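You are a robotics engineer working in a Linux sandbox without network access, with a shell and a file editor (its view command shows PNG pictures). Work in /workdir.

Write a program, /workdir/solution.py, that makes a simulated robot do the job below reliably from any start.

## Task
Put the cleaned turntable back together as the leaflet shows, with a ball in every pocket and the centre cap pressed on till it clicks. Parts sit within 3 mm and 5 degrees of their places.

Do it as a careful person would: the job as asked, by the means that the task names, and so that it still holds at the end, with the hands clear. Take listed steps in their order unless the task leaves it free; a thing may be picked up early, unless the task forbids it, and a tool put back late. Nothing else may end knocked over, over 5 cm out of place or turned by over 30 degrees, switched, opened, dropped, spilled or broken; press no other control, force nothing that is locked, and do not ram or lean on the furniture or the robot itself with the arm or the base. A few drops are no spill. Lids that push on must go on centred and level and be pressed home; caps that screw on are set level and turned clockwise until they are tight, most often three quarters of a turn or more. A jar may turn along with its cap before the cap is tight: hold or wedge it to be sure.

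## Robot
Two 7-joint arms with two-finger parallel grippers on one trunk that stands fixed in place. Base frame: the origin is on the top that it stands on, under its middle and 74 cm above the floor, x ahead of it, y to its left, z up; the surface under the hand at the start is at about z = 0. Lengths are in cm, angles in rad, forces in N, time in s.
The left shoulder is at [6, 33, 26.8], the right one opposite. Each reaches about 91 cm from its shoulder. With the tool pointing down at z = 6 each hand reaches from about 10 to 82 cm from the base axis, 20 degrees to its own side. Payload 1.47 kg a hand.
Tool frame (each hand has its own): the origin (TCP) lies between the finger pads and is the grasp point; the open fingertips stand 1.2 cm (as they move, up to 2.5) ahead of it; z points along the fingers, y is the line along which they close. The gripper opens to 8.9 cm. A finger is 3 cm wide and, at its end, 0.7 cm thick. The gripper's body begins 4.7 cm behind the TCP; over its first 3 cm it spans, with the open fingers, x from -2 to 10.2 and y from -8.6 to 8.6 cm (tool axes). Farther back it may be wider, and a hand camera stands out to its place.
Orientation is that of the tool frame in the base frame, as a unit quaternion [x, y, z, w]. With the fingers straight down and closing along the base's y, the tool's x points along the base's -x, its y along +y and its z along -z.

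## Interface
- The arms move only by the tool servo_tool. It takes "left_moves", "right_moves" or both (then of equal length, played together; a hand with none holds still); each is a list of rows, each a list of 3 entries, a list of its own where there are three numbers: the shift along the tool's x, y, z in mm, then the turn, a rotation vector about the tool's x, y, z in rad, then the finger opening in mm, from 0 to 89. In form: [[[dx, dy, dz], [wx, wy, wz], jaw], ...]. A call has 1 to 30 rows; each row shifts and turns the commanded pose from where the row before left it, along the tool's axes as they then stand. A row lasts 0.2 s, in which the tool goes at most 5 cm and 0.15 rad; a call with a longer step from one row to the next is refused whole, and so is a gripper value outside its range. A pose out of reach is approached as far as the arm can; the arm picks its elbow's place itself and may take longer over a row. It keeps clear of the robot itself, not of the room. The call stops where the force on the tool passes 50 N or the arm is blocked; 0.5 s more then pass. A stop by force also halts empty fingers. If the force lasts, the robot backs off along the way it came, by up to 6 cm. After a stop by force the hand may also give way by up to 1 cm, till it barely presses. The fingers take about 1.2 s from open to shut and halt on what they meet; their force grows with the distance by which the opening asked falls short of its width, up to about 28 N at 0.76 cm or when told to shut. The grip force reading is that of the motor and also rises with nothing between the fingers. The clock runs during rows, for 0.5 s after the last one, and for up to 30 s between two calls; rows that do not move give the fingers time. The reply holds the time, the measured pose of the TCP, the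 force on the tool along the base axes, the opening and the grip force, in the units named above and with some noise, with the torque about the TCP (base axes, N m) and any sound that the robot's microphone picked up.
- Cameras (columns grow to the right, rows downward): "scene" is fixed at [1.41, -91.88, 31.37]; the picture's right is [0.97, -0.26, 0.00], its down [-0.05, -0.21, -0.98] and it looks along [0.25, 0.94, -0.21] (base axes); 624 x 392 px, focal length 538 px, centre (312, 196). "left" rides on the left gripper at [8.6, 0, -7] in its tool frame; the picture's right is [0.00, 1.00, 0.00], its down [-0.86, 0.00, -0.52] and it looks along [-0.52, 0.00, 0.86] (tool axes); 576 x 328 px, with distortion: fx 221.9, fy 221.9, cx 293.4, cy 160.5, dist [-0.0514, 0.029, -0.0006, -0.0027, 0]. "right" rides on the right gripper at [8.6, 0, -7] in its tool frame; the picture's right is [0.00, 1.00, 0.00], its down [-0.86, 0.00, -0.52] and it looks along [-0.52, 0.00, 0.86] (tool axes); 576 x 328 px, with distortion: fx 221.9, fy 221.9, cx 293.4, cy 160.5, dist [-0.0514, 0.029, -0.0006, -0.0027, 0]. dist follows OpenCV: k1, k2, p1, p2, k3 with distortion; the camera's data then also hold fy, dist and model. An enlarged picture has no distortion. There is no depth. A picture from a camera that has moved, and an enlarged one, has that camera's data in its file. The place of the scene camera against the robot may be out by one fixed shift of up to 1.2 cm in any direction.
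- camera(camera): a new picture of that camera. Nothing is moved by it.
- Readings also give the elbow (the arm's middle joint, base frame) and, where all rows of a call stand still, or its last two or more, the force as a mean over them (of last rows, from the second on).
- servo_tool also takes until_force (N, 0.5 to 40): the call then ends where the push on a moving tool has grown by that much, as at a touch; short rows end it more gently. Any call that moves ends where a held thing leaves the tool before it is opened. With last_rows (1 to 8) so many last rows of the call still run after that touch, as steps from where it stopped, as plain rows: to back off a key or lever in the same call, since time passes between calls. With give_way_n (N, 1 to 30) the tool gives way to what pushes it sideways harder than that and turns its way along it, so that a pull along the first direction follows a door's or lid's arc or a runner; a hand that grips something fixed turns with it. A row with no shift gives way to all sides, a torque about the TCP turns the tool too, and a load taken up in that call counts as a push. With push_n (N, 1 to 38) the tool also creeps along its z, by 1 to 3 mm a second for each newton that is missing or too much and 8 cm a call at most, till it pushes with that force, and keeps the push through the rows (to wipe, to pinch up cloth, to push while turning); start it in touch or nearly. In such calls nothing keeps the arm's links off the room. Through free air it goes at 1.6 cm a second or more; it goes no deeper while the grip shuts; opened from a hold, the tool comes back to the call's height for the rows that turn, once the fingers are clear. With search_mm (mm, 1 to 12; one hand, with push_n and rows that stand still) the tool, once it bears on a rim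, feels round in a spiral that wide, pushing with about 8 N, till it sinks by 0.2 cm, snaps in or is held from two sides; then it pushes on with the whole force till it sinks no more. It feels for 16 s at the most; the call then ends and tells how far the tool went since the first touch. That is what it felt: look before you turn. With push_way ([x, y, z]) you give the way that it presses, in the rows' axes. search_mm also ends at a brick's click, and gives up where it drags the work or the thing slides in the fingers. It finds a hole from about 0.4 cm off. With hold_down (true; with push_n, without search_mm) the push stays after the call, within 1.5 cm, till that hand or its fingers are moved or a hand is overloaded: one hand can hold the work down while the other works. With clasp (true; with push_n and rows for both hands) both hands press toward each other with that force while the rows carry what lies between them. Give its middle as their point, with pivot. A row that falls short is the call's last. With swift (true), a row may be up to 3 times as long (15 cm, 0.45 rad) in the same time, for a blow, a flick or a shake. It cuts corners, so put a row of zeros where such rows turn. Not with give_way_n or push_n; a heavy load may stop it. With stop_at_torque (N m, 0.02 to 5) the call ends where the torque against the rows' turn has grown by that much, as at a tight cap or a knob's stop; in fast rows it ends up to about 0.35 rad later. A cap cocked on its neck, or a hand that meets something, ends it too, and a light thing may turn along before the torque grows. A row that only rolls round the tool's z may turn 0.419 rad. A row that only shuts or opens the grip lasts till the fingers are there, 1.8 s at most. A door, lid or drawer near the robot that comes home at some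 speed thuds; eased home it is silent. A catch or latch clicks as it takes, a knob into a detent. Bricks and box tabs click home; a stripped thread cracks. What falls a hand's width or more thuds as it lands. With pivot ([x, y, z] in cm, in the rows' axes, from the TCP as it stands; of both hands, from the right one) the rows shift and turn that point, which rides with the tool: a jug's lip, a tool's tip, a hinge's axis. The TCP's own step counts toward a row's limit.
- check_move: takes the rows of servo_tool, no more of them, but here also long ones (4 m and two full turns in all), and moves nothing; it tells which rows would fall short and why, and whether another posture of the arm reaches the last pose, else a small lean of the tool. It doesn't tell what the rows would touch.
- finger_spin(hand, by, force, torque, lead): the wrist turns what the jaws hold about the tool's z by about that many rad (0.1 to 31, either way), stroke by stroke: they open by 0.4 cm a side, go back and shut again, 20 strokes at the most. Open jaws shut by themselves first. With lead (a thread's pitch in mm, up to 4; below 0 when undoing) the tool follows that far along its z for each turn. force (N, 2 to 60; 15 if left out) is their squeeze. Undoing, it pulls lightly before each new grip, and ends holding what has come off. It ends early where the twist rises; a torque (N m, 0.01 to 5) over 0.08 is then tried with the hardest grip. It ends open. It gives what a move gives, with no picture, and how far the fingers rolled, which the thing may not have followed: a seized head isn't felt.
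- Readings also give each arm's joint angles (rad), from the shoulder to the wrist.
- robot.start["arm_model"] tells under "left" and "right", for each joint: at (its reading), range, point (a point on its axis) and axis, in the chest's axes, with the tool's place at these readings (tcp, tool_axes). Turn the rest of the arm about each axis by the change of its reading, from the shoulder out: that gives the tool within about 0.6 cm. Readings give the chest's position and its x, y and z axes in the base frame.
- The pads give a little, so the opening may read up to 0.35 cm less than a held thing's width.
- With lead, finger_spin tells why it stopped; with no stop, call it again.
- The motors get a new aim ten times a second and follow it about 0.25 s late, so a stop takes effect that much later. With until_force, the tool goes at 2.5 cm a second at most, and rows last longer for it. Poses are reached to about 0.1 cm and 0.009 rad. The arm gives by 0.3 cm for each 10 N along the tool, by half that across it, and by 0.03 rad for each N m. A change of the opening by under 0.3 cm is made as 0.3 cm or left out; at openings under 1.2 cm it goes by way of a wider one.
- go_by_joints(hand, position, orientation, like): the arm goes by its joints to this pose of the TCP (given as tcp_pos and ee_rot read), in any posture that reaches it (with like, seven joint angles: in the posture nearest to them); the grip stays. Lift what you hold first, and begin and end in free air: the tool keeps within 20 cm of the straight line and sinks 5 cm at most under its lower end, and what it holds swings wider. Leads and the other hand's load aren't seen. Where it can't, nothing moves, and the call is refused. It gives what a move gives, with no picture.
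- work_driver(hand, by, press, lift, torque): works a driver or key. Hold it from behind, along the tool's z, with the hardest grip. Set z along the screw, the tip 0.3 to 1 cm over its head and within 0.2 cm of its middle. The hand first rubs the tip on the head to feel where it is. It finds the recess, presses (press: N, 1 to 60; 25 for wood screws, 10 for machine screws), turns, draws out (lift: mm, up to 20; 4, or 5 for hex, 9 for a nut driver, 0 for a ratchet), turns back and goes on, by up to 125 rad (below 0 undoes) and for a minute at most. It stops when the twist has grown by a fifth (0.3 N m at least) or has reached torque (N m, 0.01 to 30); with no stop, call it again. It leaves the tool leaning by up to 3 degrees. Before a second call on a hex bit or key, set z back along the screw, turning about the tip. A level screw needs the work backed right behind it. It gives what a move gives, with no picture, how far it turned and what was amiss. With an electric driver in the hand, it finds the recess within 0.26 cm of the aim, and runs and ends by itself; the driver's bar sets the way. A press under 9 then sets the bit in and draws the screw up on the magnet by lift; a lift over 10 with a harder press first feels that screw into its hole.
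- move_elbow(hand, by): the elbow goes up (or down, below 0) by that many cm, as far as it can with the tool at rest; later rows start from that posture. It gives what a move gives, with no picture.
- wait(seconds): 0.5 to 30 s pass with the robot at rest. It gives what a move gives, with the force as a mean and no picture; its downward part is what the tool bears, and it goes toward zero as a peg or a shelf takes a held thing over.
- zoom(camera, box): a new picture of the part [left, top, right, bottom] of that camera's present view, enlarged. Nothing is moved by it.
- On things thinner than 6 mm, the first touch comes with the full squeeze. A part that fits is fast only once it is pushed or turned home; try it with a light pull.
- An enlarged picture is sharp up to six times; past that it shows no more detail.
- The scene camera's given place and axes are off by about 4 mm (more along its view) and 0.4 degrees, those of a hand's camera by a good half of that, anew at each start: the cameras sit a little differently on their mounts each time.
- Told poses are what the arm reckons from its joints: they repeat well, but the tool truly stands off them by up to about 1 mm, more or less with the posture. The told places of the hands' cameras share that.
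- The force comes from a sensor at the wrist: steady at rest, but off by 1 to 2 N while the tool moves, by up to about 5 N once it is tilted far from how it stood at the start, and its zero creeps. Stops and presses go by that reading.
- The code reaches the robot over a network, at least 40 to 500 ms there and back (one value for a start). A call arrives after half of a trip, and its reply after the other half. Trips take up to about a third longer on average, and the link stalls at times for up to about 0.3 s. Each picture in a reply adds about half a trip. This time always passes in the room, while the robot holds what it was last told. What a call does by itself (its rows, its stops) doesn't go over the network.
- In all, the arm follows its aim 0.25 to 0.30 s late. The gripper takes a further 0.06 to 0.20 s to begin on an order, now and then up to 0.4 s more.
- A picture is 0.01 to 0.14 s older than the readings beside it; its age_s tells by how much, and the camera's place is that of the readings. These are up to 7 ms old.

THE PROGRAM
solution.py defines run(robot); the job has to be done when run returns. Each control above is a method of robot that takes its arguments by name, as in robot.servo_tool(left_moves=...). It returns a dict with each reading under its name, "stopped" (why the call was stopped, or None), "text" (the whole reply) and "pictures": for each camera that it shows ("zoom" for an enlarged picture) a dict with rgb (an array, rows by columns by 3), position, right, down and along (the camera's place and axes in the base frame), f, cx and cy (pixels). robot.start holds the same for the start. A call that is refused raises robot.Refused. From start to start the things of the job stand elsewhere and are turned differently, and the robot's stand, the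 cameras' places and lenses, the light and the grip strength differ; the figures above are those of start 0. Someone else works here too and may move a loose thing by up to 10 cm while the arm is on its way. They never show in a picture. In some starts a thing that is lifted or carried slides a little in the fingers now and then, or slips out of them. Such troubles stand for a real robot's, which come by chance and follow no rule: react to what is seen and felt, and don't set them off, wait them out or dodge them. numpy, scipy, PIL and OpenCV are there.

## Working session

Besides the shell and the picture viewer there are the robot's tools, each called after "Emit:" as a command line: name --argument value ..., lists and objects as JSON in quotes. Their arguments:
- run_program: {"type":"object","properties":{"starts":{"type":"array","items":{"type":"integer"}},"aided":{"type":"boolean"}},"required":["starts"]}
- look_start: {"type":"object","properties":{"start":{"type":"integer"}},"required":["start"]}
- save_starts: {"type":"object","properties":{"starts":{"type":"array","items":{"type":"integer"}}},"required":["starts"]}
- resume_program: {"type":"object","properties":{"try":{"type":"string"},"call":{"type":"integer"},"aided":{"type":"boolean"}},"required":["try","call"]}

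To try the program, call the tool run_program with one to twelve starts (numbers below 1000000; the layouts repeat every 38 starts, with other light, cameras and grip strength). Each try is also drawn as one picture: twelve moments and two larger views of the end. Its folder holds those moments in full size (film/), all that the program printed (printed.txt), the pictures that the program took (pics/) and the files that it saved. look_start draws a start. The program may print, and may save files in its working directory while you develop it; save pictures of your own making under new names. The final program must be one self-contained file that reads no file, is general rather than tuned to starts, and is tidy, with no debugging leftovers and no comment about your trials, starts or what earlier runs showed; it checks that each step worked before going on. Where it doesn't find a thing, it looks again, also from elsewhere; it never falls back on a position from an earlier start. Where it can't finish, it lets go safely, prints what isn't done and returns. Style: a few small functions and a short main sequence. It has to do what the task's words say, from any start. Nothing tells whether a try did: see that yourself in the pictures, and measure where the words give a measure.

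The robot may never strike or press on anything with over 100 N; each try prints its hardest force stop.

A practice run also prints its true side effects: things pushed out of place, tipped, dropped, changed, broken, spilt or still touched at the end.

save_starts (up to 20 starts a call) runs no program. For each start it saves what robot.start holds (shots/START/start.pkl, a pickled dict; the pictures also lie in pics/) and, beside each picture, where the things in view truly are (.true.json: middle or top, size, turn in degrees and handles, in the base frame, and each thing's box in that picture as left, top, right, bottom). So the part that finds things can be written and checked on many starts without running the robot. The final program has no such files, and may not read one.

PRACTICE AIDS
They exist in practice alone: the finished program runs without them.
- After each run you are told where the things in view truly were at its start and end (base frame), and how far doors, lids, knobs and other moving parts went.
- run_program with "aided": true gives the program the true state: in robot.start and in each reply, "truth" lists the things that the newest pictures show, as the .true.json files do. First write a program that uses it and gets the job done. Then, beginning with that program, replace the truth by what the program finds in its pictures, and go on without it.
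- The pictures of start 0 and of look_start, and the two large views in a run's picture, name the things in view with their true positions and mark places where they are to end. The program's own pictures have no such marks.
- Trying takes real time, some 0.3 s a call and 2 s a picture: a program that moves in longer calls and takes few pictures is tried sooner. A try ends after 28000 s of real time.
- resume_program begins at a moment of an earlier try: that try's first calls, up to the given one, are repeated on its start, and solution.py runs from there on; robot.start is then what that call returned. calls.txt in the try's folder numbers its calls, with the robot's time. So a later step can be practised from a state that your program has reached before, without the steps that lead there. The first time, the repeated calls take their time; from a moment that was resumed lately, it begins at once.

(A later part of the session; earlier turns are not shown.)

```bash
cd /workdir/dev && cat s1.py
```

```text
"""Puts the turntable together: bush, cage, balls, top race, platter and centre cap.

Lengths are in cm in the base frame. Every part is round, so the hand cameras find it by its
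rims; a spot is the middle of a part's underside.
"""
import itertools
import warnings
from collections import namedtuple

import cv2
import numpy as np
from scipy import ndimage
from scipy.optimize import least_squares
from scipy.spatial.transform import Rotation

UP = np.array([0.0, 0.0, 1.0])
FLIP = np.diag([1.0, -1.0, -1.0])
TWISTS = np.linspace(-2.6, 2.6, 21)  # the turns of the wrist that are tried

# Colours, as weights on the logarithms of red, green and blue.
LIGHT = np.float32([1, 1, 1]) / 3
RED = np.float32([1, -1, 0])
YELLOW = np.float32([0.5, 0.5, -1])

# A rim has more of its colour inside than outside. Its outline lies at the height `far` on the
# side away from the camera and at the height `near` on the side toward it.
Rim = namedtuple("Rim", "radius far near colour")


class Part:
    """rims: what tells it from the table; mark: the rim that shows against any background;
    grip and tip: the opening and the fingertips' height that it is taken with;
    face: the height of the face that it is pressed on; seat: where it stands when mounted."""

    def __init__(self, name, radius, height, rims, mark=None, grip=0.0, tip=0.0, face=0.0, seat=0.0):
        self.name, self.radius, self.height, self.rims, self.mark = name, radius, height, rims, mark or rims[0]
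        self.grip, self.tip, self.face, self.seat = grip, tip, face, seat


FOOT = Part("foot", 7.5, 6.0, [Rim(5.6, 6.0, 6.0, RED + LIGHT / 2)])
BUSH = Part("bush", 0.95, 3.8, [Rim(0.63, 3.68, 3.68, -LIGHT), Rim(0.93, 3.76, 3.76, LIGHT + YELLOW)],
            grip=1.9, tip=2.0, seat=6.0)
CAGE = Part("cage", 5.65, 1.5, [Rim(5.62, 0.35, 0.35, LIGHT), Rim(5.65, 0.35, 0.0, YELLOW)],
            mark=Rim(1.0, 1.47, 1.47, -LIGHT), grip=2.8, tip=0.6, face=0.4, seat=6.0)
BALL = Part("ball", 0.8, 1.6, [Rim(0.68, 1.05, 1.05, LIGHT)], grip=1.6, tip=0.45, seat=6.0)
RACE = Part("top race", 5.4, 1.8, [Rim(5.4, 0.3, 0.3, LIGHT), Rim(0.97, 1.72, 1.72, -LIGHT)],
            mark=Rim(0.97, 1.72, 1.72, -LIGHT), grip=2.8, tip=0.55, face=0.3, seat=7.6)
PLATTER = Part("platter", 10.0, 3.0, [Rim(10.0, 2.95, 2.95, LIGHT), Rim(1.45, 2.92, 2.92, -LIGHT)],
               grip=1.0, face=3.0, seat=7.9)
CAP = Part("centre cap", 1.4, 1.1, [Rim(1.4, 1.0, 0.0, RED)], grip=2.8, tip=0.5, face=1.1, seat=9.8)
SPINDLE = Part("spindle", 0.6, 10.6, [Rim(0.6, 10.45, 10.45, -YELLOW)])
ORDER = BUSH, CAGE, BALL, RACE, PLATTER, CAP
POCKETS, POCKET_CIRCLE = 8, 4.2
# Heights of a part's underside: where it meets its guide, where it may be let go, and how far it is led.
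WAY_DOWN = {BUSH: (10.6, 6.3, 6.0), CAGE: (9.8, 9.68, 6.0), RACE: (9.8, 9.68, 7.6),
            PLATTER: (9.4, 9.1, 7.9), CAP: (10.9, 10.7, 10.55)}


class Trouble(Exception):
    """A step that could not be done."""


# ---------------------------------------------------------------------------------- geometry

def turned(rotvec):
    return Rotation.from_rotvec(rotvec).as_matrix()


def spokes(count, phase=0.0):
    """Level unit vectors, evenly spread."""
    angle = phase + np.arange(count) * 2 * np.pi / count
    return np.column_stack([np.cos(angle), np.sin(angle), 0 * angle])


def apart(a, b):
    """Level distance between points."""
    return np.linalg.norm((np.asarray(a) - b)[..., :2], axis=-1)


def mesh(low, high, step):
    """A level grid of points; x grows with the row and y with the column."""
    x, y = np.meshgrid(*[np.arange(a, b, step) for a, b in zip(low[:2], high[:2])], indexing="ij")
    return np.dstack([x, y, 0 * x])


def facing(yaw, tilt=0.0, roll=0.0):
    """Fingers down with the camera toward yaw; tilt leans the wrist that way, roll to its side."""
    return Rotation.from_euler("ZYX", [yaw, tilt, roll]).as_matrix() @ FLIP


def tip_reach(width):
    """How far the fingertips stand ahead of the TCP at this opening."""
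    return np.sqrt(30.25 - (width / 2 - 0.9) ** 2) - 3


def filled(box, step):
    """Points that fill a box, given as its three ranges."""
    return np.array(list(itertools.product(*[np.linspace(a, b, int(abs(b - a) / step) + 2) for a, b in box])))


def finger_boxes(width):
    """Boxes round the fingers and their links, in the tool frame."""
    half, tip = width / 2, tip_reach(width)
    return [((-1.5, 1.5), (side * half, side * (half + out)), (tip - back, tip - front))
            for side in (-1, 1) for out, front, back in ((0.7, 0, 1), (1.3, 1, 4), (3, 4, 6), (5.4, 6, 9))]


def hand_points(width):
    """Points that fill the fingers, the gripper's body, the camera and the wrist, in the tool frame."""
    solid = [((-2.5, 2.5), (-5.5, 5.5), (-8, -4.7)), ((0, 10.2), (-2, 2), (-10, -6.3)),
             ((-5.5, 5.5), (-5.5, 5.5), (-32, -8))]
    return np.vstack([filled(box, 1.2) for box in finger_boxes(width)] + [filled(box, 2.5) for box in solid])


def part_points(part):
    """Points that outline a part, from its spot."""
    return np.vstack([spokes(24) * part.radius * share + UP * height
                      for share in (0.3, 0.65, 1) for height in (0, part.height)])


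# ---------------------------------------------------------------------------------- pictures

class View:
    """One picture of a hand camera; fix is the camera's shift and turn on its mount."""

    def __init__(self, picture, fix):
        self.told = picture["position"], np.column_stack([picture["right"], picture["down"], picture["along"]])
        self.focal, self.middle = picture["f"], [picture["cx"], picture["cy"]]
        self.lens = picture.get("dist", np.zeros(5))
        self.image = np.log(picture["rgb"].astype(np.float32) + 8)
        self.correct(fix)

    def correct(self, fix):
        origin, axes = self.told
        self.origin, self.axes = origin + axes @ fix[:3], axes @ turned(fix[3:])

    def blank(self, points):
        """Leaves out what a body with these corners covers."""
        outline = cv2.convexHull(self.pixels(points).astype(np.int32))
        cv2.fillConvexPoly(self.image, outline, (np.nan,) * 3)

    def pixels(self, points):
        local = (points - self.origin) @ self.axes
        flat = np.clip(local[..., :2] / np.maximum(local[..., 2:], 0.01), -3, 3)
        square = (flat ** 2).sum(-1, keepdims=True)
        k1, k2, p1, p2 = self.lens[:4]
        skew = np.array([p2, p1])
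        flat = flat * (1 + k1 * square + k2 * square ** 2 + 2 * (flat @ skew)[..., None]) + square * skew
        return flat * self.focal + self.middle

    def sample(self, image, points, blur=0.0):
        """Values of an image of this view at a 2-d array of points, blurred by so many cm."""
        if blur:
            distance = np.linalg.norm(points.mean((0, 1)) - self.origin)
            image = cv2.GaussianBlur(image, (0, 0), blur * self.focal / distance)
        where = (self.pixels(points) - 0.5).astype(np.float32)
        return cv2.remap(image, where, None, cv2.INTER_LINEAR, borderValue=(np.nan,) * 4)


def rim_votes(view, grid, rim):
    """For each grid point, how well the picture's edges run round it, and how much of that is seen."""
    step = grid[1, 0, 0] - grid[0, 0, 0]
    plan = view.sample(view.image @ rim.colour, grid + UP * (rim.far + rim.near) / 2, step / 3)
    slope = np.array(np.gradient(plan))
    slope /= np.hypot(*slope) + 0.06
    size = int(rim.radius / step) + 2
    offset = np.mgrid[-size:size + 1, -size:size + 1]
    length = np.hypot(*offset) + 1e-6
    band = np.maximum(0, 1 - abs(length - rim.radius / step))
    band /= band.sum()

    def total(values, kernel):
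        return cv2.filter2D(np.nan_to_num(values), -1, kernel, borderType=cv2.BORDER_CONSTANT)

    inward = -sum(total(part, band * way / length) for part, way in zip(slope, offset))
    return inward, total(np.isfinite(slope[0]).astype(np.float32), band)


def glint_votes(view, grid, rim):
    """For each grid point, how far it outshines all that lies round it, and whether that is seen."""
    step = grid[1, 0, 0] - grid[0, 0, 0]
    plan = view.sample(view.image @ rim.colour, grid + UP * rim.far, 0.25)
    size = int(1.8 / step)
    length = np.hypot(*np.mgrid[-size:size + 1, -size:size + 1]) * step
    seen = ndimage.minimum_filter(np.isfinite(plan), 2 * size + 1)
    plan = np.nan_to_num(plan)
    lead = plan - cv2.dilate(plan, np.uint8((length > 1.2) & (length < 1.8)))
    return ndimage.maximum_filter(np.clip(2 * lead, 0, 1), 3) * seen, seen


def likeness(views, rims, grid, vote=rim_votes):
    """For each grid point, how much the views agree that these rims stand there (up to 1)."""
    rays = [view.origin - grid for view in views]
    weights = [(ray[..., 2] / np.linalg.norm(ray, axis=-1)) ** 4 for ray in rays]
    scores = []
    for rim in rims:
        votes, seen = sum(w * np.array(vote(view, grid, rim)) for view, w in zip(views, weights))
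        scores.append(votes / (seen + 0.1))
    return np.min(scores, axis=0)


def trace(view, rim, spot, reach):
    """Points of the sharpest edge within reach of where the rim is expected."""
    way = spokes(120)
    height = np.where(way @ (view.origin - spot) > 0, rim.near, rim.far)
    ring = spot + way * rim.radius + height[:, None] * UP
    across = np.linspace(-reach, reach, 41)
    profile = view.sample(view.image @ rim.colour, ring[:, None] + way[:, None] * across[:, None], reach / 16)
    seen = np.isfinite(profile).all(1)
    fall = np.maximum(-np.gradient(profile[seen], axis=1), 1e-6)
    weight = fall ** 2 * (abs(across - across[fall.argmax(1), None]) < reach / 4)
    shift = weight @ across / weight.sum(1)
    return ring[seen] + way[seen] * shift[:, None], way[seen], shift


def fit_rim(view, rim, spot):
    """Returns the spot that fits the rim best, the rim's seeming radius and the share that fits."""
    for reach in np.array([4, 2, 1.2]) * (0.06 + rim.radius / 80):
        _, way, shift = trace(view, rim, spot, reach)
        if len(shift) < 25:
            return spot, rim.radius, 0.0
        terms = np.column_stack([way[:, :2], np.ones(len(way))])
        fit = least_squares(lambda x: terms @ x - shift, np.zeros(3), loss="cauchy", f_scale=reach / 8)
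        spot, rim = spot + [*fit.x[:2], 0], rim._replace(radius=rim.radius + fit.x[2])
    return spot, rim.radius, np.mean(abs(fit.fun) < reach / 3)


def recognise(view, rims, guess, slack):
    """The spot of these rims within slack of the guess and at its height, or None if there is none."""
    rim = rims[0]
    span = rim.radius + slack + 0.8
    grid = mesh(guess - span, guess + span, min(0.25, rim.radius / 5)) + UP * guess[2]
    score = likeness([view], rims, grid) * (apart(grid, guess) <= slack)
    spot, radius, share = fit_rim(view, rim, grid[np.unravel_index(score.argmax(), score.shape)])
    right_size = abs(radius - rim.radius) < 0.12 + rim.radius / 20
    return spot if score.max() > 0.25 and share > 0.4 and right_size else None


def has_ball(view, pocket):
    """A ball mirrors the room, while the floor of an empty pocket is plain."""
    points = pocket + UP * 0.2 + spokes(40) * np.linspace(0.1, 0.5, 6)[:, None, None]
    return np.std(view.sample(view.image, points, 0.03) - view.sample(view.image, points, 0.06)) > 0.0225


def mount_error(views, spots):
    """The shift and turn of a camera on its mount that make its views of the foot agree."""
    rim = FOOT.rims[0]
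    rays = [(trace(view, rim, spot, 0.15)[0] - view.origin) @ view.axes for view, spot in zip(views, spots)]

    def misfit(x):
        errors = [x[:3] / 0.3, x[3:6] / 0.005]
        for view, local in zip(views, rays):
            origin, ray = view.origin + view.axes @ x[:3], local @ (view.axes @ turned(x[3:6])).T
            hits = origin + ray * (rim.far - origin[2]) / ray[:, 2:]
            errors.append((apart(hits, [*x[6:], 0]) - rim.radius) / 0.1)
        return np.concatenate(errors)

    return least_squares(misfit, [0] * 6 + list(spots[0][:2]), loss="soft_l1", f_scale=0.5).x[:6]


def bulk(views, grid):
    """How high things may stand on each grid point, as the table is not seen past them."""
    middle = grid[30:110, 40:-40]
    hidden, heights = np.ones(grid.shape[:2], bool), np.zeros(grid.shape[:2])
    tables = []
    for view in views:
        tone = cv2.blur(view.image, (3, 3)) - np.nanmedian(view.sample(view.image, middle), axis=(0, 1))
        light = tone @ LIGHT
        table = (light < 0.45) & (abs(tone - light[..., None]).max(2) < 0.16)
        patches, _ = ndimage.label(ndimage.binary_opening(table, np.ones((5, 5))))
        wide = np.bincount(patches.ravel()) > patches.size / 25
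        tables.append(np.float32(wide[patches] & (patches > 0)))
    for level in np.arange(0.5, 27, 1.5):
        for view, table in zip(views, tables):
            hidden &= ~(view.sample(table, grid + UP * level) > 0.9)
        heights[hidden] = level + 1.5
    return heights


def as_wedges(heights, step):
    """Fills each patch of a height map out to a block whose front leans back like a leaflet."""
    wedges = np.zeros_like(heights)
    patches, _ = ndimage.label(heights > 0)
    for number, box in enumerate(ndimage.find_objects(patches), 1):
        patch = patches[box] == number
        depth = np.maximum.accumulate(patch).cumsum(0) * step
        wedge = np.minimum((depth > 0) * 1.5 + depth * 1.4, np.median(heights[box][patch]))
        wedges[box] = np.maximum(wedges[box], wedge)
    return wedges
```

```bash
cd /workdir/dev && cat s2.py
```

```text
# ---------------------------------------------------------------------------------- arms

def rows_between(start, poses, jaws, step, turn=0.14):
    """Servo rows from the pose `start` through the poses, while the opening goes through jaws."""
    rows, (pos, rot) = [], start
    for (next_pos, next_rot), jaw, next_jaw in zip(poses, jaws, jaws[1:]):
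        shift, spin = next_pos - pos, Rotation.from_matrix(rot.T @ next_rot).as_rotvec()
        count = int(max(np.linalg.norm(shift) / step, np.linalg.norm(spin) / turn)) + 1
        for opening in np.linspace(jaw, next_jaw, count + 1)[1:]:
            rows.append([(rot.T @ shift * 10 / count).tolist(), (spin / count).tolist(), float(opening * 10)])
            rot = rot @ turned(spin / count)
        pos = next_pos
    return rows


class Arm:
    """One arm: pos and rot are its commanded pose, tcp and axes the measured one."""

    def __init__(self, robot, side):
        self.robot, self.side = robot, side
        model = robot.start["arm_model"][side]
        self.base = np.array(model["point"][0]) * [1, 1, 0]
        self.sense = np.sign(model["axis"][0][2])
        self.fix = np.zeros(6)
        self.jaw, self.parked, self.heard = 8.9, False, ""
        self.part, self.offset = None, None  # what it holds, and that part's middle in the tool frame
        self.way_back = None  # the poses by which it took the platter
        self.read(robot.start, trust=1)
        self.first = View(robot.start["pictures"][side], self.fix), self.tcp, self.axes

    def read(self, reply, trust=0.3):
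        self.reply = reply
        self.heard += reply.get("heard") or ""
        self.tcp = np.array(reply[f"{self.side}_tcp_pos"])
        self.axes = Rotation.from_quat(reply[f"{self.side}_ee_rot"]).as_matrix()
        self.force = np.array(reply[f"{self.side}_wrist_force"])
        self.width = reply[f"{self.side}_width"]
        if trust == 1:
            self.pos, self.rot = self.tcp, self.axes
        self.pos = self.pos + trust * (self.tcp - self.pos)
        self.rot = self.rot @ turned(trust * Rotation.from_matrix(self.rot.T @ self.axes).as_rotvec())

    def servo(self, rows, **guard):
        return self.robot.servo_tool(**{f"{self.side}_moves": rows}, **guard)

    def follow(self, poses, jaw=None, step=4.5, turn=0.14):
        """Goes through the poses in free air; tells whether it got there."""
        jaws = np.linspace(self.jaw, self.jaw if jaw is None else jaw, len(poses) + 1)
        rows = rows_between((self.pos, self.rot), poses, jaws, step, turn)
        self.jaw, self.parked = jaws[-1], False
        for first in range(0, len(rows), 30):
            reply = self.servo(rows[first:first + 30])
            if reply["stopped"]:
                break
        self.pos, self.rot = poses[-1]
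        there = np.linalg.norm(reply[f"{self.side}_tcp_pos"] - self.pos) < 0.6 and not reply["stopped"]
        self.read(reply, trust=0.3 if there else 1)
        return there

    def shift(self, by, **how):
        return self.follow([(self.pos + by, self.rot)], **how)

    def feel(self, by, force, step=0.4):
        """Goes straight on till it is pushed back with that force; returns the way that is left."""
        length = np.linalg.norm(by)
        rows = rows_between((self.pos, self.rot), [(self.pos + by, self.rot)], [self.jaw] * 2,
                            max(step, length / 29))
        self.read(self.servo(rows, until_force=force), trust=0)
        gone = (self.tcp - self.pos) @ by / length
        self.pos = self.pos + by * (gone / length if self.reply["stopped"] else 1)
        return length - gone

    def push(self, force, rock=0.0, **how):
        """Pushes down with that force for some seconds, while the hand rocks round by that angle."""
        lean = np.tile(spokes(8), (3, 1)) * rock * np.hanning(24)[:, None] ** 0.3
        rows = [[[0, 0, 0], turn.tolist(), self.jaw * 10] for turn in np.diff(lean, axis=0)]
        self.read(self.servo(rows, push_n=force, push_way=(-UP @ self.rot).tolist(), **how), trust=1)

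    def tip_height(self):
        return self.tcp[2] + self.axes[2, 2] * tip_reach(self.width)

    def set_jaw(self, opening):
        self.jaw = opening
        self.read(self.servo([[[0, 0, 0], [0, 0, 0], opening * 10]]), trust=0)

    def can_follow(self, poses):
        rows = rows_between((self.pos, self.rot), poses, [self.jaw] * (len(poses) + 1), np.inf, np.inf)
        try:
            return "short" not in self.robot.check_move(**{f"{self.side}_moves": rows})["text"]
        except self.robot.Refused:
            return False

    def bearing(self, pos):
        return np.arctan2(pos[1] - self.base[1], pos[0] - self.base[0])

    def polar(self, pos, rot):
        """A pose as bearing and distance from the arm's base, height, twist, tilt and roll."""
        yaw, tilt, roll = Rotation.from_matrix(rot @ FLIP).as_euler("ZYX")
        twist = (yaw - self.bearing(pos) + np.pi) % (2 * np.pi) - np.pi
        return np.array([self.bearing(pos), apart(pos, self.base), pos[2], twist, tilt, roll])

    def pose(self, bearing, distance, height, twist, tilt=0.0, roll=0.0):
        return self.base + spokes(1, bearing)[0] * distance + UP * height, facing(bearing + twist, tilt, roll)

    def strain(self, pos, rot):
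        """A cost that grows as the wrist comes too near, goes too far or twists toward its stop."""
        out = apart(pos - 27 * rot[:, 2], self.base)
        return max(0, 26 - out) / 3 + max(0, out - 58) / 4 + (self.polar(pos, rot)[3] / 2.6) ** 4

    def settle_posture(self, pos, rot):
        """Goes by the joints to a pose high over the table, with the elbow straight up."""
        bearing, _, _, twist, _, _ = self.polar(pos, rot)
        like = [float(self.sense * bearing), -0.5, 0, 2.1, 0, 1.5, float(-self.sense * twist)]
        self.read(self.robot.go_by_joints(hand=self.side, position=pos.tolist(), like=like,
                                          orientation=Rotation.from_matrix(rot).as_quat().tolist()), trust=1)

    def holds(self):
        return self.part is not None and abs(self.width - self.part.grip + 0.1) < 0.4

    def load_spot(self):
        return self.tcp + self.axes @ self.offset - UP * self.part.height / 2

    def note_load(self, part, spot):
        self.part, self.offset = part, (spot + UP * part.height / 2 - self.tcp) @ self.axes

    def carrying_to(self, spot, rot):
        """The pose that brings the held part to the spot."""
        return spot + UP * self.part.height / 2 - rot @ self.offset, rot

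    def outline(self):
        """Points of the hand and of what it holds, in the tool frame."""
        load = [(self.load_spot() + part_points(self.part) - self.tcp) @ self.axes] if self.part else []
        return np.vstack([hand_points(max(self.width, self.jaw))] + load)

    def look(self, at=None, radius=0.0):
        """A picture, enlarged round a point if one is given, with the fingers left out."""
        if at is None:
            picture = self.robot.camera(camera=self.side)["pictures"][self.side]
        else:
            first, pos, rot = self.first
            pixels = first.pixels(pos + (at + spokes(16) * radius - self.tcp) @ self.axes @ rot.T)
            size = first.image.shape[1::-1]
            low = np.clip(pixels.min(0), 0, np.subtract(size, 40))
            high = np.clip(pixels.max(0), low + 40, size)
            picture = self.robot.zoom(camera=self.side, box=[int(v) for v in (*low, *high)])["pictures"]["zoom"]
        view = View(picture, self.fix)
        for box in finger_boxes(self.width):
            view.blank(self.tcp + filled(box, np.inf) @ self.axes.T)
        return view

    def locate(self, part, guess, slack):
        """Looks closely for a part that is not in this hand; returns its spot or None."""
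        view = self.look(guess + UP * part.rims[0].far, part.radius + slack + 0.5)
        if self.part:
            view.blank(self.load_spot() + part_points(self.part) * [1.05, 1.05, 1])
        return recognise(view, part.rims, guess, slack)


# ---------------------------------------------------------------------------------- the table

class Bench:
    """What stands where, and how the arms get about between it."""
    LOW, HIGH, STEP = np.array([-10.0, -85.0]), np.array([80.0, 85.0]), 0.5

    def __init__(self, robot):
        self.arms = [Arm(robot, side) for side in ("left", "right")]
        self.grid = mesh(self.LOW, self.HIGH, self.STEP)
        self.clutter = np.zeros(self.grid.shape[:2])
        self.axis = None  # the foot's spot
        self.mounted = [FOOT]
        self.loose = []  # (part, spot), the likeliest first
        self.misses = []  # (part, spot) where a close look did not find it
        self.views = []  # (arm, view) of the last survey
        self.surveys = 0

    def survey(self):
        """Looks over the whole table, from other places each time, and notes what is where."""
        self.views, shift = [], [0, -7, 5, -3][self.surveys % 4]
        self.surveys += 1
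        for arm in self.arms:
            self.make_way(arm)
            side = np.sign(arm.base[1])
            for y, yaw in ((45, -1), (45, 1), (12, 1), (12, -1)):
                pos = np.array([36 + shift, side * (y + abs(shift)), 35])
                self.travel(arm, pos, facing(side * yaw * np.pi / 2), jaw=8.9)
                self.views.append((arm, arm.look()))
        self.note()

    def note(self):
        for arm, view in self.views:
            view.correct(arm.fix)
        views = [view for _, view in self.views]
        grid = mesh(self.LOW, self.HIGH, self.STEP / 2)
        score = likeness(views, FOOT.rims, grid)
        if score.max() > 0.36 and PLATTER not in self.mounted:
            self.axis = grid[np.unravel_index(score.argmax(), score.shape)]
        if self.axis is None:
            return
        free = (apart(grid, self.axis) > 7.5) & (apart(grid, [0, 0, 0]) > 6) & (grid[..., 0] > -2)
        for arm in self.arms:
            free &= apart(grid, arm.base) > 7
        self.loose = []
        self.note_parts(views, (CAGE, PLATTER, RACE), grid, free)
        open_table = free & (apart(grid, self.axis) > max(part.radius for part in self.mounted))
        heights = bulk(views, self.grid) * ndimage.binary_erosion(open_table[::2, ::2], iterations=5, border_value=1)
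        heights *= ndimage.binary_opening(heights > 0, np.ones((7, 7)))
        self.clutter = as_wedges(heights, self.STEP)
        free &= np.kron(ndimage.maximum_filter(self.clutter, 3), np.ones((2, 2))) == 0
        self.note_parts(views, (CAP, BUSH, BALL), grid, free)

    def note_parts(self, views, parts, grid, free):
        for part in filter(self.lacks, parts):
            score = likeness(views, part.rims, grid, glint_votes if part is BALL else rim_votes)
            for missed, spot in self.misses:
                score[(apart(grid, spot) < 1.5) & (missed is part)] *= 0.6
            for _ in range(self.lacks(part)):
                best = np.unravel_index((score * free).argmax(), free.shape)
                if score[best] > 0.2:
                    self.loose.append((part, grid[best]))
                    free &= apart(grid, grid[best]) > max(part.radius + 0.7, 2.4)

    def lacks(self, part):
        """How many such parts are still to be mounted."""
        return (POCKETS if part is BALL else 1) - self.mounted.count(part)

    def find(self, part):
        """Where such a part was seen on the table, or None."""
        return next((spot for kind, spot in self.loose if kind is part), None)

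    def forget(self, spot):
        self.loose = [(part, other) for part, other in self.loose if other is not spot]

    def heights(self, but=None):
        """A map of how high things stand, without the loose part at the spot `but`."""
        heights = np.where(self.clutter > 0, self.clutter, -9.0)
        discs = [(spot, part.radius, part.height) for part, spot in self.loose if spot is not but]
        if self.axis is not None:
            discs += [(self.axis, part.radius, part.seat + part.height) for part in self.mounted[1:]]
            discs += [(self.axis, 7.5, 2.0), (self.axis, 6.0, FOOT.height), (self.axis, 0.6, SPINDLE.height)]
        for spot, radius, height in discs:
            heights[(apart(self.grid, spot) < radius + 0.2) & (heights < height)] = height
        return heights

    def gauge(self, margin, but=None):
        """A function that tells by how much points must rise to clear all things by the margin."""
        size = 2 * round(margin / self.STEP) + 1
        heights = cv2.dilate(self.heights(but), cv2.getStructuringElement(cv2.MORPH_ELLIPSE, (size, size)))

        def rise(points):
            cells = np.clip(np.rint((points[:, :2] - self.LOW) / self.STEP), 0, np.subtract(heights.shape, 1))
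            return (heights[tuple(cells.astype(int).T)] + margin - points[:, 2]).max()

        return rise

    def crowding(self, but=None):
        """A function that gives a cost for how near points come to things."""
        gauges = [(self.gauge(margin, but), weight) for margin, weight in ((0, 8), (0.5, 4), (1, 2), (2.5, 1))]
        return lambda points: sum(weight * np.log1p(max(0, rise(points))) for rise, weight in gauges)

    def route(self, arm, start, end, outline):
        """Poses that lead up, round the arm's base just high enough to clear all things, and down."""
        way = np.linspace(arm.polar(*start), arm.polar(*end), 25)
        rise, height = self.gauge(2.0), max(start[0][2], end[0][2])
        way[:, 2] = height
        poses = [arm.pose(*stage) for stage in way]
        lift = max(0, *(rise(pos + outline @ rot.T) for pos, rot in poses))
        return [(pos + UP * lift, rot) for pos, rot in poses[::4]] + [end]

    def travel(self, arm, pos, rot, **how):
        return arm.follow(self.route(arm, (arm.pos, arm.rot), (pos, rot), arm.outline()), **how)

    def park(self, arm):
        if not arm.parked:
            arm.parked = self.travel(arm, *parking(arm))

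    def make_way(self, busy):
        """Parks the other arm."""
        self.park(next(arm for arm in self.arms if arm is not busy))

    def heard(self, sound):
        return any(sound in arm.heard for arm in self.arms)


def parking(arm):
    return arm.pose(np.sign(arm.base[1]) * 0.7, 32, 34, 0.0)
```

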